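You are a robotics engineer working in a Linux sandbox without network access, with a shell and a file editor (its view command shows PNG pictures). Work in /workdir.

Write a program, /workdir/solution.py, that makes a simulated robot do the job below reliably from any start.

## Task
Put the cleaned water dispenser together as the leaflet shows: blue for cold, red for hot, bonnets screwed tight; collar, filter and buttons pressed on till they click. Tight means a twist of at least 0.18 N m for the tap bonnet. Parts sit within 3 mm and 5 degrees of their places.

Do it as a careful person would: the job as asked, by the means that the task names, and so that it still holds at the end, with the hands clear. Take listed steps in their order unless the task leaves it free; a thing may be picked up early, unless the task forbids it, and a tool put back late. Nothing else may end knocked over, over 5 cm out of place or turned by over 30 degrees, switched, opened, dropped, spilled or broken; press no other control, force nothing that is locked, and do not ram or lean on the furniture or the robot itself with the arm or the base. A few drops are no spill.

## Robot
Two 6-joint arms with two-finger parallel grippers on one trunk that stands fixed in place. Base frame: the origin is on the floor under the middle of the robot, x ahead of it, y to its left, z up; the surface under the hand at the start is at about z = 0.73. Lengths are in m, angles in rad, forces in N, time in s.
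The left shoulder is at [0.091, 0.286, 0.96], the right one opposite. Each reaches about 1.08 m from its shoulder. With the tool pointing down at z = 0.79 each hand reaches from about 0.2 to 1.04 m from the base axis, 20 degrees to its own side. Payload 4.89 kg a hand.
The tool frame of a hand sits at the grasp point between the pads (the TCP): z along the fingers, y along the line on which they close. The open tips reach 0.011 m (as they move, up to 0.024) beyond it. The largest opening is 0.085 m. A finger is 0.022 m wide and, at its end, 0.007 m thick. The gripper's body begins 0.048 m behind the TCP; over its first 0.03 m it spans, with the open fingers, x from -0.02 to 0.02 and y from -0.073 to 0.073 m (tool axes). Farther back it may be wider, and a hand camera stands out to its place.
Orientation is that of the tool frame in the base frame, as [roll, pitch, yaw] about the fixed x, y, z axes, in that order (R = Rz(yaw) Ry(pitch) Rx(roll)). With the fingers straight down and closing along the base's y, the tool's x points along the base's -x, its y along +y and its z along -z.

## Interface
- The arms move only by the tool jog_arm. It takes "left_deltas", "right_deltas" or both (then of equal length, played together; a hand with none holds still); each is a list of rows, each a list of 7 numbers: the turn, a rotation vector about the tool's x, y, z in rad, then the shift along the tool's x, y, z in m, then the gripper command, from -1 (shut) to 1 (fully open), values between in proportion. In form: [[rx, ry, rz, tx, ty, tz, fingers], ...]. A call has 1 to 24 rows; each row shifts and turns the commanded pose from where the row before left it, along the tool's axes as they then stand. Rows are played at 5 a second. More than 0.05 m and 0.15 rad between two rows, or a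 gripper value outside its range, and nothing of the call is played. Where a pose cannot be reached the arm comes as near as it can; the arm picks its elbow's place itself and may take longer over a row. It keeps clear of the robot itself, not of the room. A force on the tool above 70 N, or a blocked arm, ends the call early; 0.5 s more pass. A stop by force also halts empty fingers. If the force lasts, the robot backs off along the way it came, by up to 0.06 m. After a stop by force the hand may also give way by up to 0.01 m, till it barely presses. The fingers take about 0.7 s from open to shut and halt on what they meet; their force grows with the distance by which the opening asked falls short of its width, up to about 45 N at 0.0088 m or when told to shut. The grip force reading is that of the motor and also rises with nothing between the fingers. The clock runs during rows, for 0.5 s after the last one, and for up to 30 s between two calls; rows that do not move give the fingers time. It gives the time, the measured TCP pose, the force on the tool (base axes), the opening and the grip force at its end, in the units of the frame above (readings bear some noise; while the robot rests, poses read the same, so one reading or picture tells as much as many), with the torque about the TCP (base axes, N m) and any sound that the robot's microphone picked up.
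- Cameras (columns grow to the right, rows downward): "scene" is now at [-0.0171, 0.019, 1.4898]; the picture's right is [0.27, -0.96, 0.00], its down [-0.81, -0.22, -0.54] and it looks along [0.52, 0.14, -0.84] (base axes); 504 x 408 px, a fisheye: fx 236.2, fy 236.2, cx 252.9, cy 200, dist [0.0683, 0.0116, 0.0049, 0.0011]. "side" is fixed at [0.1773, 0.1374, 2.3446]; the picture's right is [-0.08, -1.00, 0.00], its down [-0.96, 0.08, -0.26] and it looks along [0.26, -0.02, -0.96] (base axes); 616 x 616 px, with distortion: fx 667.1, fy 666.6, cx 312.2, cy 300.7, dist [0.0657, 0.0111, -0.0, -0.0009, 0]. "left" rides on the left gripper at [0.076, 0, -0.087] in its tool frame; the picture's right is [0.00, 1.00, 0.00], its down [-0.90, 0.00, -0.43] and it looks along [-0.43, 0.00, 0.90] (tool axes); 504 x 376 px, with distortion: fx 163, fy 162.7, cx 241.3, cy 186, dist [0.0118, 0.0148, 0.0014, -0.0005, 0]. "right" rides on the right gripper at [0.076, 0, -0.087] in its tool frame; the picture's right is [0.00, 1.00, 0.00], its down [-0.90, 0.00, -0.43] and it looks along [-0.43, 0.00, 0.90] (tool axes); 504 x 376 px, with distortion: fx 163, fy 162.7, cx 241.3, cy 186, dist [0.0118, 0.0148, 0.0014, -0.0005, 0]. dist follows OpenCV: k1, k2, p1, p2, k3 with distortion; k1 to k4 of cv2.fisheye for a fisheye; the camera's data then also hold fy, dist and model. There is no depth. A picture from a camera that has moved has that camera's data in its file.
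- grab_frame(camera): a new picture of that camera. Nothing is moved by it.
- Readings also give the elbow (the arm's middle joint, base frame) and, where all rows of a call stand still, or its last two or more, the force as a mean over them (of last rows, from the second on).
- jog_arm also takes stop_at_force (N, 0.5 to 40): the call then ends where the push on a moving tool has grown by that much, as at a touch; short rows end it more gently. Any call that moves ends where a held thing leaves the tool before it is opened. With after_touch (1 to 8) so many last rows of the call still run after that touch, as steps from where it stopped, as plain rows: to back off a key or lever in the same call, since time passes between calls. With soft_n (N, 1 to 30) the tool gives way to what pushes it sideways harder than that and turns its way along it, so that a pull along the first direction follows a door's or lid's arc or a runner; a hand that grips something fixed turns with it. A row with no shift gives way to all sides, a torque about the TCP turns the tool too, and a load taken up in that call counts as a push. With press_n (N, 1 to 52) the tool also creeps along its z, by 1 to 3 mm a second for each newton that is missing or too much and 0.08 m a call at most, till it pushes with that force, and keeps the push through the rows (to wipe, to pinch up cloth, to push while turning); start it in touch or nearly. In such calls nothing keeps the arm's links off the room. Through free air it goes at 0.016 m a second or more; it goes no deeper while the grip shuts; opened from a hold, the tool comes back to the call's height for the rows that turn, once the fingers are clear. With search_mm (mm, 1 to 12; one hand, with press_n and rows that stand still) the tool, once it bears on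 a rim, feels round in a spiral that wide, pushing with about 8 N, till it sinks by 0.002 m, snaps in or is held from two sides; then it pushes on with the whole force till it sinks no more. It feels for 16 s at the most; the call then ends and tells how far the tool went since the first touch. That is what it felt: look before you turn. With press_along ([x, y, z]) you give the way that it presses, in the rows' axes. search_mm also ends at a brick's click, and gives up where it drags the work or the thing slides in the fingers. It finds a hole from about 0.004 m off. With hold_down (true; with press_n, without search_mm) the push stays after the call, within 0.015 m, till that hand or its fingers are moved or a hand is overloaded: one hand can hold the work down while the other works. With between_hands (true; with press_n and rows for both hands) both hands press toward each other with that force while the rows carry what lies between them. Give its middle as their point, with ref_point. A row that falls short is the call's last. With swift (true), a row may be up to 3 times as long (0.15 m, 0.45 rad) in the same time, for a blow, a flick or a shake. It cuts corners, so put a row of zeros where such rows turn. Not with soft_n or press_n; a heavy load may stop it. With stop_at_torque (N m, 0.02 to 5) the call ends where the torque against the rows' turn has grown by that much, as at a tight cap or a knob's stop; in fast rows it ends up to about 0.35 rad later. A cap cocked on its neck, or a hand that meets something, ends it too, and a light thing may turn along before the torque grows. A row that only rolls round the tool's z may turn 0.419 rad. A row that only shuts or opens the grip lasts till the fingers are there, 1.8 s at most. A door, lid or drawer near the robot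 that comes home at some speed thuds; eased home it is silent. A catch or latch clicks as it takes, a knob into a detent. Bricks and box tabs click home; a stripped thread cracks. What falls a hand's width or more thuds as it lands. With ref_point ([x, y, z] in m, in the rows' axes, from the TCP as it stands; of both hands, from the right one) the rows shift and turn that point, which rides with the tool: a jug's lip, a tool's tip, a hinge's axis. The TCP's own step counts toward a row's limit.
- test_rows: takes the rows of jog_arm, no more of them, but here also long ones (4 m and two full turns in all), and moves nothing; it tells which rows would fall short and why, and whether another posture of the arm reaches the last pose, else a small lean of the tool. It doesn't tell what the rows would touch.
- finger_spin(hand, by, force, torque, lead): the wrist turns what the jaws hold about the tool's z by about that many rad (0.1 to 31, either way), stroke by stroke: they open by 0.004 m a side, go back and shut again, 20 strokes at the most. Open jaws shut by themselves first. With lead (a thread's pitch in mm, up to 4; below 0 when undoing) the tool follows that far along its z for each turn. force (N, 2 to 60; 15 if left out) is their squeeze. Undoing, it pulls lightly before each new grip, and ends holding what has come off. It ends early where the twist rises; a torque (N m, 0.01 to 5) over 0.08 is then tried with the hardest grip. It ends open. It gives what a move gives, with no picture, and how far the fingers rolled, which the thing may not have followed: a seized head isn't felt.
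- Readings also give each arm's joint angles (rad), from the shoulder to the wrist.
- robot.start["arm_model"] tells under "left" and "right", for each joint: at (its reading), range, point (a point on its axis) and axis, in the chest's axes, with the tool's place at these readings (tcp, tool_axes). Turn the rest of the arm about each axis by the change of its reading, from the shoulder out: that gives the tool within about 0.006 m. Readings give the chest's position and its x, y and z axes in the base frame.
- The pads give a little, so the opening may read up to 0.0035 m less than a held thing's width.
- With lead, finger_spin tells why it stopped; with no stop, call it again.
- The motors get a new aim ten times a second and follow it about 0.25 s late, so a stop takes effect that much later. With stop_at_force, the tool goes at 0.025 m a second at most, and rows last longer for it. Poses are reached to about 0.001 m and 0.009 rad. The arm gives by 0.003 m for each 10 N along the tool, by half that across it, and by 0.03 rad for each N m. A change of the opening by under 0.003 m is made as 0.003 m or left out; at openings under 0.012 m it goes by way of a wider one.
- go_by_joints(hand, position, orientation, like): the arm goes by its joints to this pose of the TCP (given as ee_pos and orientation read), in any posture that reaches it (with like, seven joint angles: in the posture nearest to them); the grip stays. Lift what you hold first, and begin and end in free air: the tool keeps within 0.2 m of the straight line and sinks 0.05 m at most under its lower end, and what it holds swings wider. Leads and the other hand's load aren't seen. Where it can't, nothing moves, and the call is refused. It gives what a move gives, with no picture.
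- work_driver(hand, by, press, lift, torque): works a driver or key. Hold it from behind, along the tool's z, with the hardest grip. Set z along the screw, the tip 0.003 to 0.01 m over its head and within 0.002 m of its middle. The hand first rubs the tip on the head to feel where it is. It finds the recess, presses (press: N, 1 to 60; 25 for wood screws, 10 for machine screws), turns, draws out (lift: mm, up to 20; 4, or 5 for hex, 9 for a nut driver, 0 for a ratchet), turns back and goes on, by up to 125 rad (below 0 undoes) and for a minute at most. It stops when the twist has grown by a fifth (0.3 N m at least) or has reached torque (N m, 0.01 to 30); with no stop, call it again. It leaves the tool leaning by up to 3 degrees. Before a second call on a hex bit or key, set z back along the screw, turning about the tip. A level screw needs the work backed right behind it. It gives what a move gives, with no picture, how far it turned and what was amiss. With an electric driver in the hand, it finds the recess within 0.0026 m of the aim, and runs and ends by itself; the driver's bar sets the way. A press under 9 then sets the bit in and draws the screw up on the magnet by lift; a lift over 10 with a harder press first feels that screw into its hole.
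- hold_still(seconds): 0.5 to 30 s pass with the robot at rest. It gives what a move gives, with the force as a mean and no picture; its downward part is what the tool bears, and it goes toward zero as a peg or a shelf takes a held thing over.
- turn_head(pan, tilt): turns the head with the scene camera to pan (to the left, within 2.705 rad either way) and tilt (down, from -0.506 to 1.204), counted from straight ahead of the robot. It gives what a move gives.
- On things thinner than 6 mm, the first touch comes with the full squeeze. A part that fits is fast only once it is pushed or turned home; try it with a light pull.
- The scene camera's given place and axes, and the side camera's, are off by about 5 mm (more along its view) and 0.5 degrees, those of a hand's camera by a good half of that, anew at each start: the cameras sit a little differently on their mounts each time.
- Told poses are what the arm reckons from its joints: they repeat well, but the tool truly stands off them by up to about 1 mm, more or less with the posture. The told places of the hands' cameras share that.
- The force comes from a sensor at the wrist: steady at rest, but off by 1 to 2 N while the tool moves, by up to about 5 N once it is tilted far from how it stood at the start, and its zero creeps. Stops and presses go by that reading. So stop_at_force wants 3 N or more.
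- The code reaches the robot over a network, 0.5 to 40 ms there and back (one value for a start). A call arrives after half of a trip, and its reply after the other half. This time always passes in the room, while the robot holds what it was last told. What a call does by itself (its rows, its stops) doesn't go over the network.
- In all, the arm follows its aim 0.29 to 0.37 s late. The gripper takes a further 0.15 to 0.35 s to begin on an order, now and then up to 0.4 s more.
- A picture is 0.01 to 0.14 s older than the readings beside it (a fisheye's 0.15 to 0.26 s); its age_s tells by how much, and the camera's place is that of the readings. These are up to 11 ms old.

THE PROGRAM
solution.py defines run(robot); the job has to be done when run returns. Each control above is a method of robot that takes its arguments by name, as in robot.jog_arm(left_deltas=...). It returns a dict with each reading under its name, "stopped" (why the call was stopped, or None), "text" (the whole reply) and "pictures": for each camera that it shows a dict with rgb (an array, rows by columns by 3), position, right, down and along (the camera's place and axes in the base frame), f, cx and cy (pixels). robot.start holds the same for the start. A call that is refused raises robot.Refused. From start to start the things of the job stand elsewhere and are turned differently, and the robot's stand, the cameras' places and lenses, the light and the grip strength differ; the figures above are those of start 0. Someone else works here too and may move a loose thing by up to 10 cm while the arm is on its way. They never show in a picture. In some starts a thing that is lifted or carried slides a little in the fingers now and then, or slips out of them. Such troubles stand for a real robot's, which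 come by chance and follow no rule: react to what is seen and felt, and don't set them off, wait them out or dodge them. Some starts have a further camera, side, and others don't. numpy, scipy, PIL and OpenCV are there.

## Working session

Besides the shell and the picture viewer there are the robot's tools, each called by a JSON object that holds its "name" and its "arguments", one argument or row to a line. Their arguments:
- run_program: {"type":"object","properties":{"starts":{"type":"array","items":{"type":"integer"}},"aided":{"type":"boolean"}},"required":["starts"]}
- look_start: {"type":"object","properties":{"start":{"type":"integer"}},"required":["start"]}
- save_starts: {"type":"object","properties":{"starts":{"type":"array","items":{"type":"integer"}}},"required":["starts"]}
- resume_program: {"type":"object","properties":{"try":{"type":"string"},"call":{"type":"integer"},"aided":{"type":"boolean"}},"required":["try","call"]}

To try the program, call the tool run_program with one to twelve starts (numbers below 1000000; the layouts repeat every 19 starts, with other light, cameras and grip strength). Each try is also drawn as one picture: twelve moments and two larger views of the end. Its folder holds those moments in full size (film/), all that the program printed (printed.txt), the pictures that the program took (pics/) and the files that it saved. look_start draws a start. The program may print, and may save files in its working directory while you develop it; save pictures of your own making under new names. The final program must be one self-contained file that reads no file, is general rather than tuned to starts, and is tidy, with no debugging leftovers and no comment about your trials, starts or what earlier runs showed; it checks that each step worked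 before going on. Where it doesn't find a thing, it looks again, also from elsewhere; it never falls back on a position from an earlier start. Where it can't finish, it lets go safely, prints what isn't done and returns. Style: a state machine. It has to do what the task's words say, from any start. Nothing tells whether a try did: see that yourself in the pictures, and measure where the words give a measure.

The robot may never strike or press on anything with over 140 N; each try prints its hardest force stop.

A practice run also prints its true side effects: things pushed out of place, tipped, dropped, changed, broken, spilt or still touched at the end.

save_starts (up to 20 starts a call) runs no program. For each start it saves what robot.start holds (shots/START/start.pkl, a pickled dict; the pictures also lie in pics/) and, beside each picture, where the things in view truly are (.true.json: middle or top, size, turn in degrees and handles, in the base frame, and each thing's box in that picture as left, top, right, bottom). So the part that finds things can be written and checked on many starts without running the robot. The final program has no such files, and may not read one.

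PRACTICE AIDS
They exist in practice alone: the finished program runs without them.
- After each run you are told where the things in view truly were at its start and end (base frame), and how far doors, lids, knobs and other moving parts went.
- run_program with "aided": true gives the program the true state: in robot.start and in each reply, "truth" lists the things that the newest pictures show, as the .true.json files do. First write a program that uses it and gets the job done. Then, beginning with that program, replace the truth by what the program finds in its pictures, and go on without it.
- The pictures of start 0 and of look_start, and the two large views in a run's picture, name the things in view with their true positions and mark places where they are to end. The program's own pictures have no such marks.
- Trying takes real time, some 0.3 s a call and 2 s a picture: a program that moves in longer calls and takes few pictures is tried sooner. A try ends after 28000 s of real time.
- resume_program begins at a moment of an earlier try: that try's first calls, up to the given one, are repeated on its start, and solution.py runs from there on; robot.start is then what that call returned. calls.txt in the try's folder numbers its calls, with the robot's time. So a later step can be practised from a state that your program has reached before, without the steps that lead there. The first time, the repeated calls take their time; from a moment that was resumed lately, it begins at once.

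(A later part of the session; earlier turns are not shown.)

View /workdir/tmp/a.png

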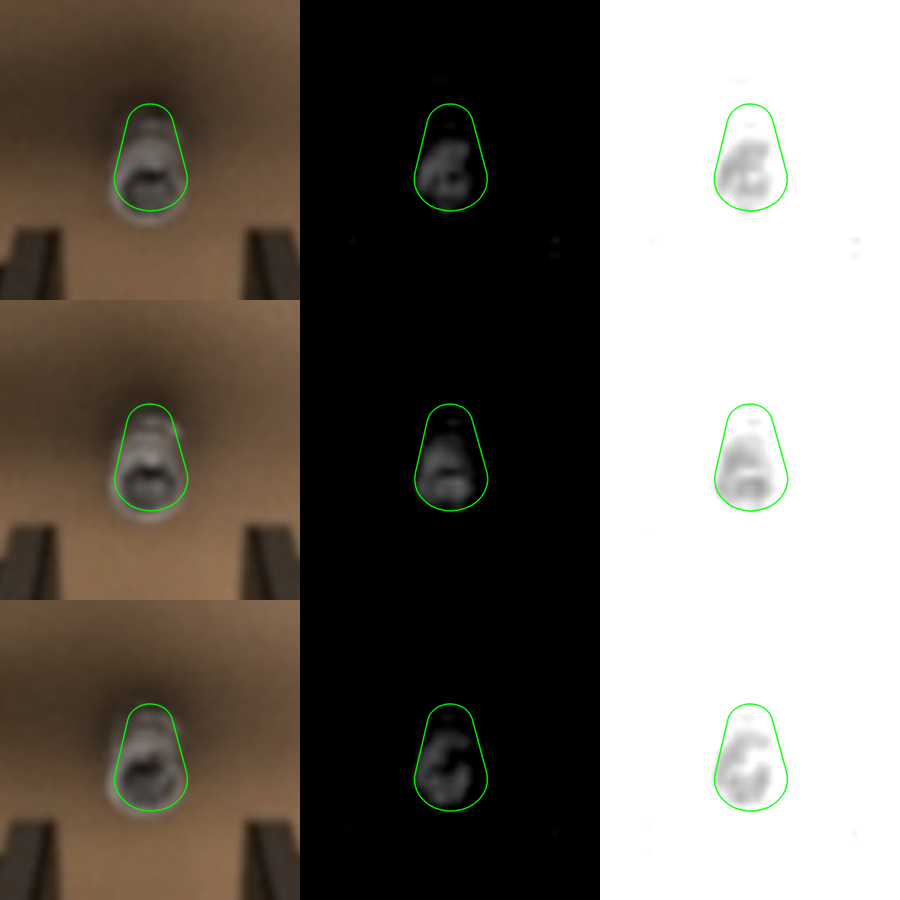

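```bash
cd /workdir; wc -l src/*.py; cat src/a_head.py src/b_shapes.py
```

```text
    31 src/a_head.py
   286 src/b_shapes.py
   143 src/c_arm.py
   366 src/d_plan.py
   124 src/e_motion.py
   179 src/f1_view.py
   349 src/f2_sight.py
   512 src/g_job.py
  1990 total
"""Assembles the desk water dispenser in the order of its leaflet.

The hand cameras find the dispenser, the parts and whatever else stands on the table. A model of
both arms is used to choose grasps and ways that touch nothing. A state machine then takes part
after part: look, pick, carry, align, insert, fasten, check. Units are m, rad, N and N m.
"""
import copy
import functools
import itertools
from collections import Counter, namedtuple
from dataclasses import dataclass, field, replace

import cv2
import numpy as np
from scipy import ndimage
from scipy.spatial.transform import Rotation

PI = np.pi
UP = np.array([0.0, 0.0, 1.0])


class Trouble(Exception):
    """A step did not go as it should."""


class Slip(Trouble):
    """The held part has left the fingers."""


def DEBUG(*a, **k):
    pass


# ------------------------------------------------------------------------------------------------
# Shapes of the things
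# ------------------------------------------------------------------------------------------------

def wrap(angle):
    return (angle + PI) % (2 * PI) - PI


def turn(vector):
    return Rotation.from_rotvec(vector).as_matrix()


def turn_z(angle):
    c, s = np.cos(angle), np.sin(angle)
    return np.array([[c, -s, 0.0], [s, c, 0.0], [0.0, 0.0, 1.0]])


def length(vectors):
    return np.linalg.norm(vectors, axis=-1)


class Frame:
    """A place and three axes (the columns of `axes`)."""

    def __init__(self, origin, axes):
        self.origin, self.axes = np.array(origin, float), np.array(axes, float)

    @classmethod
    def level(cls, x, y, z, yaw=0.0):
        return cls((x, y, z), turn_z(yaw))

    @property
    def yaw(self):
        return np.arctan2(-self.axes[0, 1], self.axes[1, 1])

    @property
    def tilt(self):
        return np.arccos(np.clip(self.axes[2, 2], -1, 1))

    def outer(self, points):
        return np.asarray(points) @ self.axes.T + self.origin

    def inner(self, points):
        return (np.asarray(points) - self.origin) @ self.axes

    def inverse(self):
        return Frame(-self.origin @ self.axes, self.axes.T)

    def __matmul__(self, other):
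        return Frame(self.outer(other.origin), self.axes @ other.axes)


@dataclass(frozen=True)
class Solid:
    """An upright rounded box: a rectangle of half sides dx, dy about (x, y), widened by radius."""
    z0: float
    z1: float
    radius: float
    dx: float = 0.0
    dy: float = 0.0
    x: float = 0.0
    y: float = 0.0
    taper: float = 0.0

    def distance(self, points):
        u = np.abs(points[:, 0] - self.x) - self.dx
        v = np.abs(points[:, 1] - self.y) - self.dy
        side = np.hypot(np.maximum(u, 0), np.maximum(v, 0)) + np.minimum(np.maximum(u, v), 0) - self.radius
        lid = np.maximum(self.z0 - points[:, 2], points[:, 2] - self.z1)
        return np.hypot(np.maximum(side, 0), np.maximum(lid, 0)) + np.minimum(np.maximum(side, lid), 0)

    def corners(self):
        """Points round the bottom and top rims; the solid is their convex hull."""
        angle = (np.arange(32) + 0.5) * PI / 16
        way = np.c_[np.cos(angle), np.sin(angle)]
        core = np.sign(way) * (self.dx, self.dy) + (self.x, self.y)
        return np.vstack([np.c_[core + way * radius, np.full(32, z)]
                          for radius, z in ((self.radius - self.taper, self.z0), (self.radius, self.z1))])


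@dataclass(frozen=True)
class Kind:
    """A sort of part, standing on its foot. The fingers take it `width` wide, their tips at `tips`.

    Once it has fallen over, it rests at one of the `tilts` (in degrees). Where its outline does not tell
    its foot from its top, the `socket` in its foot does (a radius).
    """
    name: str
    solids: tuple
    width: float
    tips: float
    tilts: tuple = ()
    socket: float = 0.0
    oblong: bool = False

    @property
    def height(self):
        return max(s.z1 for s in self.solids)

    @property
    def radius(self):
        return max(np.hypot(s.dx, s.dy) + s.radius for s in self.solids)

    def resting(self, x, y, table, yaw=0.0, tilt=0.0):
        """The frame of the part as it rests on the table with its middle over x, y."""
        axes = turn_z(yaw) @ turn((0, tilt, 0))
        lowest = min((solid.corners @ axes[2]).min() for solid in self.solids)
        return Frame((*((x, y) - axes[:2, 2] * self.height / 2), table - lowest), axes)


BAFFLE = Kind("baffle", (Solid(0, .031, .013), Solid(.031, .034, .05), Solid(.034, .052, .007)), .014, .037, (40, 157))
COLLAR = Kind("collar", (Solid(0, .018, .0515, taper=.0065), Solid(.018, .03, .062), Solid(.03, .056, .010)),
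              .020, .034)
FILTER = Kind("filter", (Solid(0, .026, .012),), .024, .007, (90,), .005)
VALVE = Kind("valve", (Solid(0, .012, .009, taper=.0012), Solid(.012, .058, .0035)), .007, .040, (97,))
SPRING = Kind("spring", (Solid(0, .024, .007, taper=.002),), .014, .012, (90,))
BONNET = Kind("bonnet", (Solid(0, .020, .018),), .036, .004, (90,), .0135)
BUTTON = Kind("button", (Solid(0, .016, .012),), .024, .003, (90,), .0035)
PAN = Kind("pan", (Solid(0, .024, .003, .026, .072),), .058, .008, oblong=True)
GRILLE = Kind("grille", (Solid(0, .009, .0005, .0245, .07), Solid(.009, .023, .007)), .014, .011, oblong=True)

# The dispenser's frame lies on the table under the middle of its body, x toward the taps.
BODY = Solid(0, .205, .017, .078, .078)
TANK = Solid(.125, .4, .052, x=-.002)
NIPPLE = Solid(.205, .215, .005, x=.070, y=.072)
TAP_X, COLD_Y, HOT_Y, TAP_TOP = .145, -.035, .035, .165
LEDGE = Solid(0, .004, 0, .045, .081, x=.14)
FITTINGS = (NIPPLE, LEDGE, Solid(0, .02, 0, .01, .081, x=.1055),
            *(Solid(0, .02, 0, .0405, .0025, x=.1355, y=y) for y in (-.0785, .0785)),
            *(solid for y in (COLD_Y, HOT_Y) for solid in (
                Solid(.125, TAP_TOP, .0135, x=TAP_X, y=y), Solid(.105, .125, .008, x=TAP_X, y=y),
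                Solid(.128, .150, 0, .02, .010, x=.115, y=y))))

# A step puts a part's foot at `seat` in the dispenser's frame. On its way down, the foot can first meet
# something at the height `meet`. The way down ends at `short` from the seat, and `fastening` does the rest.
Step = namedtuple("Step", "label kind colour seat meet short fastening")
STEPS = (
    Step("baffle", BAFFLE, "blue", (TANK.x, 0, .130), .205, (0, 0, 0), "rest"),
    Step("collar", COLLAR, "grey", (TANK.x, 0, .187), .205, (0, 0, .001), "press"),
    Step("filter", FILTER, "green", (NIPPLE.x, NIPPLE.y, .205), .215, (0, 0, .001), "press"),
    Step("cold valve", VALVE, "blue", (TAP_X, COLD_Y, .132), .165, (0, 0, 0), "rest"),
    Step("hot valve", VALVE, "red", (TAP_X, HOT_Y, .132), .165, (0, 0, 0), "rest"),
    Step("cold spring", SPRING, "grey", (TAP_X, COLD_Y, .146), .190, (0, 0, .009), "rest"),
    Step("hot spring", SPRING, "grey", (TAP_X, HOT_Y, .146), .190, (0, 0, .009), "rest"),
    Step("cold bonnet", BONNET, "dark", (TAP_X, COLD_Y, .1545), .190, (0, 0, .0045), "screw"),
    Step("hot bonnet", BONNET, "dark", (TAP_X, HOT_Y, .1545), .190, (0, 0, .0045), "screw"),
    Step("cold button", BUTTON, "blue", (TAP_X, COLD_Y, .181), .190, (0, 0, .001), "press"),
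    Step("hot button", BUTTON, "red", (TAP_X, HOT_Y, .181), .190, (0, 0, .001), "press"),
    Step("drip pan", PAN, "dark", (TAP_X, 0, .004), .020, (.008, 0, 0), "rest"),
    Step("grille", GRILLE, "grey", (TAP_X, 0, .019), .028, (.014, 0, .009), "rest"),
)


def standoff(step):
    """How far above the place of release a part is lined up."""
    return step.meet + 0.008 - step.seat[2] - step.short[2]


@dataclass(eq=False)
class Part:
    """A loose part, with the frame of its foot.

    Of the points on its outline, `edges` were in sight and the `share` of those lay on an edge in the pictures.
    """
    kind: Kind
    colour: str
    frame: Frame
    edges: int = 0
    share: float = 0.0
    score: float = 0.0
    foot_known: bool = False

    @property
    def middle(self):
        return self.frame.outer((0, 0, self.kind.height / 2))

    @property
    def has_heading(self):
        """Whether it matters how the part is turned on the table."""
        return self.kind.oblong or np.sin(self.frame.tilt) > 0.1

    def swap_ends(self):
        self.frame = self.frame @ Frame((0, 0, self.kind.height), np.diag((1, -1, -1)))


def dispenser_distance(points):
    """Distance of points, given in the dispenser's frame, from the bare dispenser."""
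    distance = np.maximum(BODY.distance(points), -TANK.distance(points))
    front = points[:, 0] > 0.02
    near = points[front]
    distance[front] = np.min([distance[front]] + [solid.distance(near) for solid in FITTINGS], axis=0)
    return distance


class Clutter:
    """Whatever else may stand on the table, as a grid of distances."""
    CELL = 0.01
    SHAPE = (120, 190, 42)
    TALLEST = 0.27

    def __init__(self, table):
        """Till it has been looked at, all the space over the table counts as taken."""
        self.corner = np.array([0.1, -0.95, table]) + self.CELL / 2
        self.cells = np.moveaxis(np.indices(self.SHAPE), 0, -1) * self.CELL + self.corner
        self.low = self.cells[..., 2] < table + self.TALLEST
        self.trim = 0.0
        self.fill(self.low & (self.cells[..., 0] > 0.32), self.cells[..., 0, 0] > 0.32)

    def fill(self, occupied, tabletop):
        occupied[-1, -1, 0] = True
        self.field = (ndimage.distance_transform_edt(~occupied) - 0.5) * self.CELL
        self.tabletop = ndimage.distance_transform_edt(tabletop) * self.CELL

    def distance(self, points):
        """The grid errs on the safe side by about a cell; `trim` gives up some of that."""
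        cells = (points - self.corner) / self.CELL
        return ndimage.map_coordinates(self.field, cells.T, order=1, mode="nearest") + self.trim

    def inland(self, xy):
        """How far within the table's edge these places lie."""
        cells = (np.atleast_2d(xy)[:, :2] - self.corner[:2]) / self.CELL
        return ndimage.map_coordinates(self.tabletop, cells.T, order=1, mode="nearest")


@dataclass
class World:
    """All that is known of the table and the things on it."""
    table: float
    clutter: Clutter
    dispenser: Frame = None
    loose: list = field(default_factory=list)
    fitted: list = field(default_factory=list)
    sides: tuple = (-0.6, 0.6)

    def seat(self, step):
        return self.dispenser @ Frame.level(*step.seat)

    def release(self, step):
        return self.seat(step) @ Frame.level(*step.short)

    def missing(self):
        """Kind and colour of each part that is neither fitted nor known to lie on the table."""
        wanted = Counter((step.kind, step.colour) for step in STEPS[len(self.fitted):])
        return list((wanted - Counter((part.kind, part.colour) for part in self.loose)).elements())

    def bodies(self, without=None):
        """Kind and frame of each part, loose or fitted."""
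        return ([(part.kind, part.frame) for part in self.loose if part is not without]
                + [(step.kind, self.seat(step)) for step in self.fitted])

    def from_things(self, points, without=None, horizon=0.0):
        """Distance of the points from the dispenser and the parts; exact up to `horizon`."""
        distance = np.ones(len(points))

        def nearby(frame, extent):
            offset = points - frame.origin
            return np.flatnonzero(np.einsum("ij,ij->i", offset, offset) < (extent + horizon) ** 2)

        if self.dispenser:
            i = nearby(self.dispenser, 0.25)
            distance[i] = dispenser_distance(self.dispenser.inner(points[i]))
        for kind, frame in self.bodies(without):
            i = nearby(frame, np.hypot(kind.radius, kind.height))
            local = frame.inner(points[i])
            for solid in kind.solids if len(i) else ():
                distance[i] = np.minimum(distance[i], solid.distance(local))
        return distance

    def gaps(self, points, radii, without=None, horizon=0.06):
        """Free space round each of the spheres, up to `horizon`."""
        gap = np.minimum(points[:, 2] - self.table, np.minimum(points[:, 1] - self.sides[0], self.sides[1] - points[:, 1]))
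        gap = np.minimum(gap - radii, horizon)
        low = np.flatnonzero(points[:, 2] - radii < self.table + Clutter.TALLEST + horizon)
        points, radii = points[low], radii[low]
        gap[low] = np.minimum(gap[low], np.minimum(self.clutter.distance(points),
                                                   self.from_things(points, without, radii + horizon)) - radii)
        return gap

    def in_line_of_sight(self, eye, points, without=None):
        way = (eye - points) / length(eye - points)[:, None]
        steps = np.minimum(0.004 * 1.32 ** np.arange(17), length(eye - points)[:, None])
        along = points[:, None] + steps[..., None] * way[:, None]
        return self.from_things(along.reshape(-1, 3), without).reshape(steps.shape).min(1, initial=1) > -0.0003
```

```bash
cd /workdir; cat src/f1_view.py
```

```text
# ------------------------------------------------------------------------------------------------
# Pictures
# ------------------------------------------------------------------------------------------------

WOOD = (0.15, 0.22, 4.95)  # about the logarithms of its red over green, its green over blue, and its red


def sample(image, pixels):
    """The image at these pixels (columns, rows), interpolated; zero outside."""
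    flat = np.asarray(pixels, np.float32).reshape(-1, 2)
    padded = np.resize(flat, (len(flat) // 1024 + 1, 1024, 2))
    values = cv2.remap(image, padded, None, cv2.INTER_LINEAR).reshape(-1, *image.shape[2:])
    return values[:len(flat)].reshape(pixels.shape[:-1] + image.shape[2:])


def paint_hull(image, pixels):
    hull = cv2.convexHull(np.round(np.clip(pixels, -4000, 4000) * 16).astype(np.int32))
    cv2.fillConvexPoly(image, hull, 1, cv2.LINE_8, 4)


class View:
    """A picture of a hand camera.

    `mount` corrects the camera's told place, in the tool's axes: a shift, and a turn about the TCP.
    """

    def __init__(self, picture, tool, opening, mount):
        axes = np.array([picture["right"], picture["down"], picture["along"]]).T
        self.told = tool.inverse() @ Frame(picture["position"], Rotation.from_matrix(axes).as_matrix())
        self.tool, self.opening, self.mount = tool, opening, mount
        self.focal = np.array([picture["f"], picture.get("fy", picture["f"])])
        self.centre = np.array([picture["cx"], picture["cy"]])
        self.distortion = np.r_[picture.get("dist", []), np.zeros(5)][:5]
        self.rgb = picture["rgb"].astype(np.float32)
        self.clear = self.free = self.unhidden()

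    @property
    def camera(self):
        return self.tool @ Frame(self.mount[:3], turn(self.mount[3:])) @ self.told

    def project(self, points):
        """Pixels of the points; those that the lens cannot see come out far off the picture."""
        local = self.camera.inner(points)
        depth = np.maximum(local[..., 2], np.hypot(local[..., 0], local[..., 1]) / 2.5 + 1e-9)
        x, y = local[..., 0] / depth, local[..., 1] / depth
        k1, k2, p1, p2, k3 = self.distortion
        r = x * x + y * y
        gain = 1 + r * (k1 + r * (k2 + r * k3))
        bent = np.stack([x * gain + 2 * p1 * x * y + p2 * (r + 2 * x * x),
                         y * gain + 2 * p2 * x * y + p1 * (r + 2 * y * y)], -1)
        return bent * self.focal + self.centre

    def on_level(self, pixels, z):
        """The points at height z that show at these pixels."""
        plain = cv2.undistortPoints(((pixels - self.centre) / self.focal)[:, None], np.eye(3), self.distortion)
        rays = np.c_[plain[:, 0], np.ones(len(pixels))] @ self.camera.axes.T
        return self.camera.origin + rays * (z - self.camera.origin[2]) / np.minimum(rays[:, 2:], -0.01)

    def shows(self, layer, points):
        return sample(self.layers[layer] * self.clear, self.project(points))

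    def layers(self):
        """Images from 0 to 1: the brightness, and how surely each pixel is wood or has a part's colour."""
        soft = cv2.GaussianBlur(self.rgb, (0, 0), 0.7)
        red, green, blue = np.moveaxis(np.log(soft + 6), -1, 0)
        tones = np.stack([red - green, green - blue, red], -1)
        wood, shown = WOOD, tones[self.clear > 0][::4]
        for _ in range(4):
            alike = shown[np.all(np.abs(shown - wood) < (0.09, 0.12, 1.0), -1)]
            wood = np.median(alike, 0) if len(alike) > 500 else wood
        warm, yellow, light = np.moveaxis(tones - wood, -1, 0)

        def ramp(values, start, end):
            return np.clip((values - start) / (end - start), 0, 1).astype(np.float32)

        cool = -(warm + yellow)
        layers = {"bright": soft[..., 2] / 255, "lit": soft[..., 0] / 255, "red": ramp(warm - 0.3 * yellow, 0.1, 0.6),
                  "green": ramp(yellow - warm, 0.15, 0.55) * ramp(yellow, -0.3, -0.15)}
        layers["blue"] = ramp(cool, 0.3, 0.95) * (1 - layers["green"])
        plain = 1 - np.maximum(layers["red"], layers["green"])
        brown = plain * ramp(cool, 0.42, 0.1) * ramp(layers["bright"], 0.96, 0.88)
        neutral = plain * ramp(cool, 0.95, 0.7)
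        layers["wood"] = brown * ramp(light, -1.9, -1.4)
        layers["grey"] = (1 - brown) * neutral
        layers["dark"] = (1 - brown * ramp(light, -0.95, -0.45)) * neutral * ramp(light, -0.1, -0.35)
        return layers

    def unhidden(self):
        """1 where the picture shows something other than the hand itself."""
        hidden = np.zeros(self.rgb.shape[:2], np.uint8)
        ball = np.vstack([np.eye(3), -np.eye(3), (np.indices((2, 2, 2)).reshape(3, -1).T * 2 - 1) / np.sqrt(3)])
        for *centre, radius, _ in hand_spheres(round(self.opening, 3))[:-11]:
            paint_hull(hidden, self.project(self.tool.outer(centre + ball * (radius + 0.002))))
        hidden = np.maximum.accumulate(hidden, axis=0)
        hidden[:2] = hidden[:, :2] = hidden[:, -2:] = 1
        return (1 - hidden).astype(np.float32)


# ------------------------------------------------------------------------------------------------
# Fitting shapes to pictures
# ------------------------------------------------------------------------------------------------

def outside(view, frame, solids, pixels):
    """About how many pixels each of these lies outside the outline of the solids; negative within."""
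    distance = np.full(len(pixels), 1e3)
    for solid in solids:
        ring = cv2.convexHull(view.project(frame.outer(solid.corners)).astype(np.float32))[:, 0]
        normals = (np.roll(ring, -1, axis=0) - ring)[:, ::-1] * (1, -1)
        normals /= length(normals)[:, None] + 1e-9
        distance = np.minimum(distance, (pixels @ normals.T - np.sum(ring * normals, 1)).max(1))
    return distance


def outline(view, frame, solid, spacing=3.0):
    """Points (in the frame) along the solid's outline in the view, and the outward directions in the picture."""
    pixels = view.project(frame.outer(solid.corners)).astype(np.float32)
    ring = cv2.convexHull(pixels, returnPoints=False).ravel()
    ring = np.r_[ring, ring[0]]
    sides = np.diff(pixels[ring], axis=0)
    run = np.r_[0, np.cumsum(length(sides))]
    at = np.linspace(0, run[-1], int(np.clip(run[-1] / spacing, 12, 160)), endpoint=False)
    side = np.minimum(np.searchsorted(run, at, side="right"), len(sides)) - 1
    points = np.stack([np.interp(at, run, values) for values in solid.corners[ring].T], -1)
    return points, sides[side, ::-1] * (1, -1) / (length(sides[side])[:, None] + 1e-9)


def find_edges(image, pixels, outward, reach):
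    """How far outward from each pixel the image falls most steeply, and whether it clearly does."""
    steps = np.arange(-reach - 1, reach + 1.01, 0.5)
    profile = sample(image, pixels[:, None] + steps[:, None] * outward[:, None])
    fall, steps = profile[:, :-2] - profile[:, 2:], steps[1:-1]
    peak = (fall[:, 1:-1] >= fall[:, :-2]) & (fall[:, 1:-1] >= fall[:, 2:])
    best = (peak * fall[:, 1:-1] * np.exp(-0.5 * (steps[1:-1] / reach) ** 2)).argmax(1) + 1
    before, top, after = (fall[np.arange(len(fall)), best + k] for k in (-1, 0, 1))
    offset = steps[best] + 0.25 * (before - after) / np.minimum(before - 2 * top + after, -1e-6)
    return offset, (top > 0.025) & (top >= np.maximum(before, after))


def fit_outlines(views, marks, place, spread, reaches, visible, bleed=1e-6):
    """Moves a thing till its outlines lie on the edges in the views.

    A mark is a solid, an image layer, and +1 or -1 as the layer is higher or lower inside. `place` gives the thing's
    frame for a vector of corrections, of which `spread` tells the likely sizes. All edges may lie about `bleed` pixels
    too far in or out. Returns the frame, the number of outline points in sight, and the share of them on an edge.
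    """
    spread = np.r_[spread, bleed]
    x, expected, close = np.zeros(len(spread)), 0, 0
    for reach in reaches:
        frame, seen, expected = place(x), [], 0
        for view in views:
            for solid, layer, sign in marks:
                points, outward = outline(view, frame, solid)
                pixels = view.project(frame.outer(points))
                keep = np.minimum(*(sample(view.clear, pixels + k * outward) for k in (-reach - 1, reach + 1))) > 0.99
                keep[keep] = visible(view, frame, points[keep], solid)
                if keep.any():
                    offset, found = find_edges(view.layers[layer], pixels[keep], sign * outward[keep], reach)
                    edge = pixels[keep] + sign * offset[:, None] * outward[keep]
                    seen.append((view, points[keep][found], edge[found], outward[keep][found]))
                    expected += keep.sum()
        groups = [(view, *(np.vstack(column) for column in zip(*(rest for v, *rest in seen if v is view))))
                  for view in dict.fromkeys(view for view, *_ in seen)]

        def misses(x):
            frame = place(x)
            return np.concatenate([np.sum((view.project(frame.outer(points)) - edge) * outward, 1) + x[-1]
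                                   for view, points, edge, outward in groups] + [np.zeros(0)])

        for _ in range(3):
            miss = misses(x)
            slopes = np.stack([misses(x + step) - miss for step in np.diag(spread) / 100], -1) * 100
            weights = 1 / (1 + (miss / max(0.4, reach / 4)) ** 2)
            x = x - spread * np.linalg.solve((slopes.T * weights) @ slopes + np.eye(len(x)),
                                             (slopes.T * weights) @ miss + x / spread)
        close = np.sum(np.abs(misses(x)) < 1.0)
    return place(x), expected, close / max(expected, 1)
```

```bash
cd /workdir; cat src/f2_sight.py
```

```text
# ------------------------------------------------------------------------------------------------
# Finding the things
# ------------------------------------------------------------------------------------------------

def disc(z, radius, x=0.0, y=0.0):
    return Solid(z, z, radius, x=x, y=y)


def circle(radius, z, count):
    angle = np.arange(count) * 2 * PI / count
    return np.c_[radius * np.cos(angle), radius * np.sin(angle), np.full(count, z)]


DISPENSER_MARKS = [(Solid(BODY.z1, BODY.z1, BODY.radius, BODY.dx, BODY.dy), "bright", 1),
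                   (disc(BODY.z1, TANK.radius, TANK.x), "bright", -1), (LEDGE, "bright", 1),
                   *((disc(TAP_TOP, radius, TAP_X, y), "bright", sign)
                     for y in (COLD_Y, HOT_Y) for radius, sign in ((.0133, 1), (.0096, -1)))]
BAFFLE_HOLES = ((24, .0385, .034), (12, .023, .034))  # for each ring: the number of holes, its radius and its height
LEAST_SCORE = 0.2


class Sight:
    """Keeps the world up to date from pictures of the hand cameras."""

    def __init__(self, world):
        self.world = world
        self.mounts = {"left": np.zeros(6), "right": np.zeros(6)}

    def find_dispenser(self, views):
        """Looks for the white top with its dark tank, and then for the side that has the taps."""
        world, cell = self.world, 0.005
        plane = np.moveaxis(np.mgrid[0.1:1.2:cell, -0.8:0.8:cell, 0:1], 0, -1)[:, :, 0] + (world.table + BODY.z1) * UP
        level = (sum(view.shows("bright", plane) for view in views)
                 / np.maximum(sum(sample(view.clear, view.project(plane)) for view in views), 0.1))
        patch = np.moveaxis(np.mgrid[-24:25, -24:25, 0:1], 0, -1).reshape(-1, 3) * cell + 0.2 * UP
        matches = []
        for yaw in np.arange(30) * PI / 60:
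            local = patch @ turn_z(yaw)
            top = (BODY.distance(local) < 0) & (TANK.distance(local) > 0)
            fit = cv2.matchTemplate(level, top.reshape(49, 49).astype(np.float32), cv2.TM_CCOEFF)
            row, column = np.unravel_index(fit.argmax(), fit.shape)
            matches.append((fit.max(), *plane[row + 24, column + 24, :2], yaw))
        _, x, y, yaw = max(matches)
        middles = [(solid.x, solid.y, (solid.z0 + solid.z1) / 2) for solid in FITTINGS]
        world.dispenser = min((Frame.level(x, y, world.table, yaw + quarter * PI / 2) for quarter in range(4)),
                              key=lambda frame: sum(view.shows("wood", frame.outer(middles)).sum() for view in views))

    def in_sight(self, view, frame, points, _):
        """Whether the camera looks down on each of the points, with nothing in between."""
        eye, points = view.camera.origin, frame.outer(points)
        return self.world.in_line_of_sight(eye, points) & (eye[2] - points[:, 2] > 0.25 * length(eye - points))

    def fingers_offset(self, view):
        """How far from their true place, in the tool's axes, the view shows the open fingertips."""
        bare, tip = copy.copy(view), tip_depth(view.opening)
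        bare.clear = np.ones_like(view.clear)
        pads = [(Solid(tip - .03, tip, 0, .0095, .003, -.0022, side * (view.opening / 2 + .0039)), "lit", -1) for side in (-1, 1)]

        def in_sight(_view, _frame, points, _solid):
            return (points[:, 2] > tip - 1e-5) | (np.abs(points[:, 1]) < view.opening / 2 + .002) & (points[:, 2] > tip - .028)

        frame, _, _ = fit_outlines([bare], pads, lambda x: view.tool @ Frame.level(*x[:3]), np.full(3, 0.004), (8, 5, 3, 2, 2), in_sight)
        return view.tool.inner(frame.origin)

    def calibrate(self, views):
        """The fingertips tell how each camera is shifted on its hand, and the dispenser how it is turned."""
        for mount in self.mounts.values():
            mount[:3] -= np.median([self.fingers_offset(view) for view in views if view.mount is mount] or [np.zeros(3)], axis=0)
        start = self.world.dispenser

        def place(x):
            self.mounts["left"][3:], self.mounts["right"][3:] = x[3:6], x[6:9]
            return start @ Frame.level(x[0], x[1], 0, x[2])

        spread = np.r_[0.003, 0.003, 0.015, np.full(6, 0.002)]
        self.world.dispenser, _, share = fit_outlines(views, DISPENSER_MARKS, place, spread,
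                                                      (10, 7, 5, 3, 2, 1.5, 1.5), self.in_sight)
        DEBUG("calibrated", round(share, 2))
        return share > 0.5

    def follow_dispenser(self, views, held=None):
        """Corrects the dispenser's place, by more if a little does not do; tells whether it is still about there."""
        start = self.world.dispenser

        def in_sight(view, frame, points, solid):
            seen = self.in_sight(view, frame, points, solid)
            return seen if held is None else seen & (outside(view, held.frame, held.kind.solids, view.project(frame.outer(points))) > 4)

        def fit(spread, reaches):
            return fit_outlines(views, DISPENSER_MARKS, lambda x: start @ Frame.level(x[0], x[1], 0, x[2]),
                                np.array([1, 1, 5]) * spread, reaches, in_sight)

        frame, expected, share = fit(0.0003, (4, 2, 1.5))
        if expected >= 60 and share < 0.7:
            wide = fit(0.003, (14, 10, 7, 5, 3, 2, 1.5))
            frame, expected, share = wide if wide[2] > max(share + 0.15, 0.6) else (frame, expected, share)
        DEBUG("dispenser", start.inner(frame.origin) * 1e3, round(np.degrees(wrap(frame.yaw - start.yaw)), 2), expected, round(share, 2))
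        if expected >= 60 and share > 0.5:
            self.world.dispenser = frame
        return expected < 60 or share > 0.35

    def beside_dispenser(self, view):
        """1 where the picture shows neither the hand nor the dispenser."""
        if "beside" not in view.layers:
            hidden = np.zeros(view.clear.shape, np.uint8)
            for solid in (BODY, *FITTINGS):
                corners = self.world.dispenser.outer(solid.corners)
                paint_hull(hidden, view.project(np.linspace(corners[:32], corners[32:], 4).reshape(-1, 3)))
            view.layers["beside"] = view.clear * (1 - cv2.dilate(hidden, np.ones((3, 3))))
        return view.layers["beside"]

    def mask(self, view, parts):
        """Sets which pixels are `free` for a part that is looked for: those beside the dispenser and these parts."""
        hidden = np.zeros(view.clear.shape, np.uint8)
        for part in parts:
            for solid in part.kind.solids:
                paint_hull(hidden, view.project(part.frame.outer(solid.corners)))
        view.free = self.beside_dispenser(view) * (1 - cv2.dilate(hidden, np.ones((3, 3))))

    def contrast(self, views, part):
        """How much more of its colour there is within the part's outline than round it, and the weight of the views."""
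        total = weights = 0.0
        for view in views:
            corners = view.project(part.frame.outer(np.vstack([solid.corners for solid in part.kind.solids])))
            pixels = np.linspace(corners.min(0) - 5, corners.max(0) + 5, 36)
            pixels = np.stack(np.meshgrid(*pixels.T), -1).reshape(-1, 2)
            clear = sample(view.free, pixels) > 0.99
            if clear.mean() < 0.2:
                continue
            distance = outside(view, part.frame, part.kind.solids, pixels)
            inner, ring = clear & (distance < 0), clear & (distance > 1) & (distance < 4)
            if inner.any() and ring.any():
                colour = sample(view.layers[part.colour], pixels)
                weight = sample(view.layers["wood"], pixels[ring]).mean() ** 4 * (inner.sum() / np.sum(distance < 0)) ** 2
                weight *= (0.5 / length(view.camera.origin - part.middle)) ** 2
                total, weights = total + weight * (colour[inner].mean() - colour[ring].mean()), weights + weight
        return total / (weights + 0.05), weights

    def fit_part(self, views, part, reaches):
        """The part, shifted and turned on the table till its outline fits the views."""
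        def place(x):
            return Frame.level(*(part.middle + (x[0], x[1], 0)), x[2]) @ Frame(part.frame.origin - part.middle, part.frame.axes)

        def in_sight(view, frame, points, solid):
            pixels = view.project(frame.outer(points))
            others = [other for other in part.kind.solids if other is not solid]
            in_own_shadow = (part.colour == "dark") & (frame.outer(points)[:, 2] < self.world.table + 0.001)
            return (outside(view, frame, others, pixels) > 1) & (sample(view.free, pixels) > 0.99) & ~in_own_shadow

        marks = [(solid, part.colour, 1) for solid in part.kind.solids]
        spread = np.array([0.005, 0.005, 0.3 if part.has_heading else 1e-6])
        part = Part(part.kind, part.colour, *fit_outlines(views, marks, place, spread, reaches, in_sight, bleed=0.5))
        part.score = part.share * self.contrast(views, part)[0]
        return part

    def follow(self, view, part, doubt=False):
        """Corrects the part's place, and if in `doubt` the way that it rests; tells whether it is still about there."""
        self.mask(view, [other for other in self.world.loose if other is not part])
        found = self.fit_part([view], part, (8, 4, 2, 2))
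        for pixels in self.spots(view, part.colour) if doubt else ():
            if length(pixels - view.project(part.middle)).min() < 8:
                for guess in self.guesses(view, part.kind, part.colour, pixels):
                    rival = self.fit_part([view], guess, (4, 3, 2, 2))
                    DEBUG("rival", round(np.degrees(rival.frame.tilt)), round(rival.score, 2), round(found.score, 2)) if rival.score > found.score - 0.05 and abs(np.sin(rival.frame.tilt) - np.sin(found.frame.tilt)) > .1 else None
                    if rival.score > found.score + 0.1:
                        found, part.foot_known = rival, False
        DEBUG("follow", part.kind.name, (found.middle - part.middle) * 1e3, found.edges, round(found.share, 2), part=found)
        if found.edges < 10:
            return not self.gone(view, part)
        if found.share > 0.45:
            part.frame = found.frame
        return found.share > 0.45

    def socket_depth(self, view, part, z):
        """How much darker the end face at the height z is within the socket's rim than round it."""
        rings = np.array([circle(part.kind.socket + beyond, z, 12) for beyond in (-0.0022, 0.0022)])
        shifts = np.moveaxis(np.mgrid[-2:3, -2:3, 0:1], 0, -1).reshape(-1, 1, 1, 3) * 0.0006
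        light = np.log(sample(view.rgb, view.project(part.frame.outer(rings + shifts))).sum(-1) + 20)
        return (light[:, 1] - light[:, 0]).mean(1).max()

    def find_foot(self, view, part):
        """Where an end of the part faces the camera, tells by the socket whether that is its foot."""
        eye = view.camera.origin - part.middle
        facing = eye @ part.frame.axes[:, 2] / length(eye)
        if part.kind.socket and abs(facing) > 0.5 and not (part.foot_known and part.has_heading):
            depth = self.socket_depth(view, part, part.kind.height * (facing > 0))
            DEBUG("socket", round(facing, 2), round(depth, 2))
            if (depth > 0.2) == (facing > 0):
                part.swap_ends()
            part.foot_known = True

    def shown(self, view, points):
        return self.world.in_line_of_sight(view.camera.origin, points) & (sample(view.clear, view.project(points)) > 0.99)

    def seated(self, view, step, slack=0.0):
        """Whether the view shows the step's part on its seat; None if it does not show enough of that place."""
        seat = self.world.seat(step)
        if step.kind.oblong:
            return self.plate_in_place(view, step.kind, seat, slack)
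        if step.kind in (BAFFLE, SPRING):
            return (self.holes_in_place if step.kind is BAFFLE else self.coils_in_place)(view, seat)
        points = seat.outer(np.vstack([circle(0.7 * solid.radius, solid.z1, 16) for solid in step.kind.solids]))
        points = points[self.shown(view, points)]
        DEBUG("seated", len(points), round(float(view.shows(step.colour, points).mean()), 2) if len(points) else None)
        return bool(np.quantile(view.shows(step.colour, points), 0.8) > 0.5) if len(points) >= 4 else None

    def holes_in_place(self, view, seat):
        """The baffle sits if its holes show as an even ripple along the rings where they belong."""
        shifts = np.mgrid[-2:3, -2:3, 0:1].reshape(3, -1).T[:, None] * 0.001
        match, ripples = 0.0, []
        for count, radius, height in BAFFLE_HOLES:
            ring = seat.outer(circle(radius, height, 8 * count))
            mouth = seat.inner(view.on_level(view.project(ring), self.world.table + BODY.z1))
            shown = ndimage.minimum_filter1d(self.shown(view, ring) & (length(mouth[:, :2]) < TANK.radius - 0.003), 9, mode="wrap")
            light = np.log(sample(view.layers["bright"], view.project(ring + shifts)) + 0.02)
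            ripples.append((light - ndimage.uniform_filter1d(light, 8, mode="wrap"))[:, shown])
            match += np.abs(ripples[-1] @ np.exp(0.25j * PI * np.flatnonzero(shown)))
        ripple = np.hstack(ripples)
        DEBUG("holes", ripple.shape[1], round(np.max(match / (length(ripple) * np.sqrt(ripple.shape[1] / 2) + 1e-9)), 2))
        return bool(np.any(match > 0.75 * length(ripple) * np.sqrt(ripple.shape[1] / 2))) if ripple.shape[1] >= 50 else None

    def coils_in_place(self, view, seat):
        """A tap's mouth is dark, unless a spring shines in it."""
        height = self.world.table + TAP_TOP - seat.origin[2]
        rings = seat.outer([circle(radius, height, 24) for radius in (.005, .006, .007, .0115)])
        if self.shown(view, rings[-1]).mean() < 0.75:
            return None
        pale = sample(view.rgb.min(-1), view.project(rings))
        DEBUG("coils", round(float(pale[:-1].mean() / np.median(pale[-1])), 2))
        return bool(pale[:-1].mean() > 0.3 * np.median(pale[-1]))

    def plate_in_place(self, view, kind, seat, slack):
        """Pan and grille sit if their whole outline shows at the height of the seat, and close to it."""
        solid = kind.solids[0]
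        mark = (solid, "bright", -1) if kind is PAN else (replace(solid, z0=solid.z1), "bright", 1)
        frame, expected, share = fit_outlines([view], [mark], lambda x: seat @ Frame.level(x[0], x[1], 0, x[2]),
                                              np.array([0.001, 0.001, 0.01]), (3, 2, 1.5), self.in_sight, bleed=0.3)
        DEBUG("seated", seat.inner(frame.origin) * 1e3, expected, round(share, 2))
        near = np.all(np.abs(seat.inner(frame.origin)[:2]) < ((0.002 + slack, 0.004) if kind is PAN else 0.004))
        return bool(near and share > (0.8 if kind is PAN else 0.93)) if expected >= 40 else None

    def gone(self, view, part):
        """Whether the view shows bare wood where the part should be."""
        core = part.frame.outer([(0, 0, (solid.z0 + solid.z1) / 2) for solid in part.kind.solids])
        ring = view.project(core)[:, None] + 2.0 * np.array([(0, 0), (1, 0), (-1, 0), (0, 1), (0, -1)])
        near = length(view.camera.origin - part.middle) < 0.4
        return near and sample((view.layers["wood"] - view.layers[part.colour]) * view.clear, ring).min() > 0.9

    def spots(self, view, colour):
        """The pixels of each patch of this colour that has wood round it."""
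        labels, _ = ndimage.label(view.layers[colour] * view.free > 0.4)
        for label, box in enumerate(ndimage.find_objects(labels), 1):
            box = tuple(slice(max(side.start - 4, 0), side.stop + 4) for side in box)
            if np.sum(labels[box] == label) >= 8:
                spot = ndimage.binary_fill_holes(labels[box] == label)
                ring = np.abs(ndimage.distance_transform_edt(~spot) - 2.75) < 1.25
                if np.sum((view.layers["wood"][box] * view.free[box])[ring]) > 0.4 * ring.sum():
                    yield np.argwhere(spot)[::spot.sum() // 400 + 1, ::-1] + (box[1].start, box[0].start)

    def guesses(self, view, kind, colour, pixels):
        """Parts of this kind, upright or fallen over, that might account for a patch of colour."""
        def size(pixels):
            return 2 * cv2.minEnclosingCircle(pixels.astype(np.float32))[1] + 1

        table, corners = self.world.table, np.vstack([solid.corners for solid in kind.solids])
        for tilt in np.radians([0, *kind.tilts]):
            middle = Part(kind, colour, kind.resting(0, 0, table, 0, tilt)).middle
            points = view.on_level(pixels, middle[2])[:, :2]
            longest = np.linalg.eigh(np.cov(points.T))[1][:, 1]
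            yaw = np.arctan2(longest[1], longest[0]) + PI / 2 * kind.oblong
            centre = cv2.minEnclosingCircle(points.astype(np.float32))[0]
            spins = np.arange(1 if tilt == 0 else 4 if len(kind.solids) == 1 else 8) * PI / 4
            parts = [Part(kind, colour, kind.resting(*centre, table, yaw + spin, tilt)) for spin in spins]
            parts = [part for part in parts if 0.65 < size(pixels) / size(view.project(part.frame.outer(corners))) < 1.4]
            for part in parts:
                part.score = self.contrast([view], part)[0]
            yield from sorted(parts, key=lambda part: part.score)[-1:]

    def find_parts(self, views):
        """Looks for the parts that are missing, beside those that are known."""
        world = self.world
        wanted = world.missing()
        for view in views:
            self.mask(view, world.loose)
        guesses = [part for view in views for colour in {colour for _, colour in wanted} for pixels in self.spots(view, colour)
                   for kind in {kind for kind, its in wanted if its == colour} for part in self.guesses(view, kind, colour, pixels)]
        tried, found = [], []
        for part in sorted(guesses, key=lambda part: -part.score):
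            alike = [other for other in tried + found if (other.kind, other.colour) == (part.kind, part.colour)
                     and length(other.middle - part.middle) < 0.008 and other.frame.axes[:, 2] @ part.frame.axes[:, 2] > 0.8]
            if part.score > LEAST_SCORE and not alike:
                best = sorted(views, key=lambda view: -self.contrast([view], part)[1])[:6]
                tried.append(part)
                found.append(self.fit_part(best, part, (4, 3, 2)))
        for part in sorted(found, key=lambda part: -part.score * (1.25 if part.frame.tilt < 0.1 else 1.0)):
            apart = world.from_things(part_spheres(part.kind, part.frame)[:, :3], horizon=0.01).min() > 0.001
            if part.score > LEAST_SCORE * (2 if part.kind is BONNET else 1) and apart and (part.kind, part.colour) in wanted:
                wanted.remove((part.kind, part.colour))
                world.loose.append(part)

    def find_clutter(self, views):
        """Space through which wood is seen is empty. What remains, and stands on the table, is clutter."""
        world, clutter = self.world, self.world.clutter
        taken = clutter.low.copy()
        for view in views:
            wood = cv2.erode(view.layers["wood"] * view.clear, np.ones((3, 3)))
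            taken[taken] = sample(wood, view.project(clutter.cells[taken])) < 0.7
        labels, _ = ndimage.label(ndimage.binary_opening(~taken[..., 0], iterations=2))
        if not labels.any():
            raise Trouble("the table is not in sight")
        bare = labels == np.bincount(labels[labels > 0]).argmax()
        tabletop = np.zeros(labels.shape, np.uint8)
        paint_hull(tabletop, cv2.boxPoints(cv2.minAreaRect(np.argwhere(bare)[:, ::-1].astype(np.float32))))
        taken[taken] = world.from_things(clutter.cells[taken], horizon=0.02) > 0.012
        feet = taken[..., 0] & ndimage.binary_erosion(tabletop, iterations=2)
        feet[feet] = world.from_things(clutter.cells[..., 2, :][feet], horizon=0.02) > 0.012
        labels, count = ndimage.label(ndimage.binary_opening(feet, np.ones((2, 2))))
        stands = np.zeros(labels.shape, np.uint8)
        for label in range(1, count + 1):
            paint_hull(stands, np.argwhere(labels == label)[:, ::-1])
        taken &= ndimage.binary_dilation(stands, iterations=2)[..., None]
        solid = np.logical_and.accumulate(taken, axis=2)
        floating = taken & ~solid
        solid[floating] = self.hides_wood(views, clutter.cells[floating], ndimage.binary_erosion(bare, iterations=2)) >= 2
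        clutter.fill(ndimage.binary_dilation(solid, np.ones((3, 3, 3)), iterations=3, mask=taken), tabletop)
        across = clutter.cells[..., 0, 1][tabletop > 0]
        world.sides = (min(across.min(), -0.6), max(across.max(), 0.6))

    def hides_wood(self, views, points, bare):
        """For each of the points, in how many of the views it lies in front of the bare table."""
        world, count = self.world, np.zeros(len(points), int)
        for view in views:
            eye = view.camera.origin
            ground = eye + (points - eye) * (eye[2] - world.table) / np.maximum(eye[2] - points[:, 2:], 1e-3)
            cells = (ground - world.clutter.corner)[:, 1::-1] / Clutter.CELL
            count += sample(bare.astype(np.float32), cells) * sample(self.beside_dispenser(view), view.project(points)) > 0.99
        return count

    def unseen(self, views):
        """Points of the largest patch of the table that the dispenser has hidden from all the views."""
        clutter = self.world.clutter
        hidden = clutter.field[..., 0] < 0
        for view in views:
            points = clutter.cells[..., 0, :][hidden]
            hidden[hidden] = (sample(self.beside_dispenser(view), view.project(points)) < 0.99)
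        labels, _ = ndimage.label(hidden)
        return clutter.cells[..., 0, :][hidden & (labels == np.bincount(labels[hidden], minlength=1).argmax())]
```

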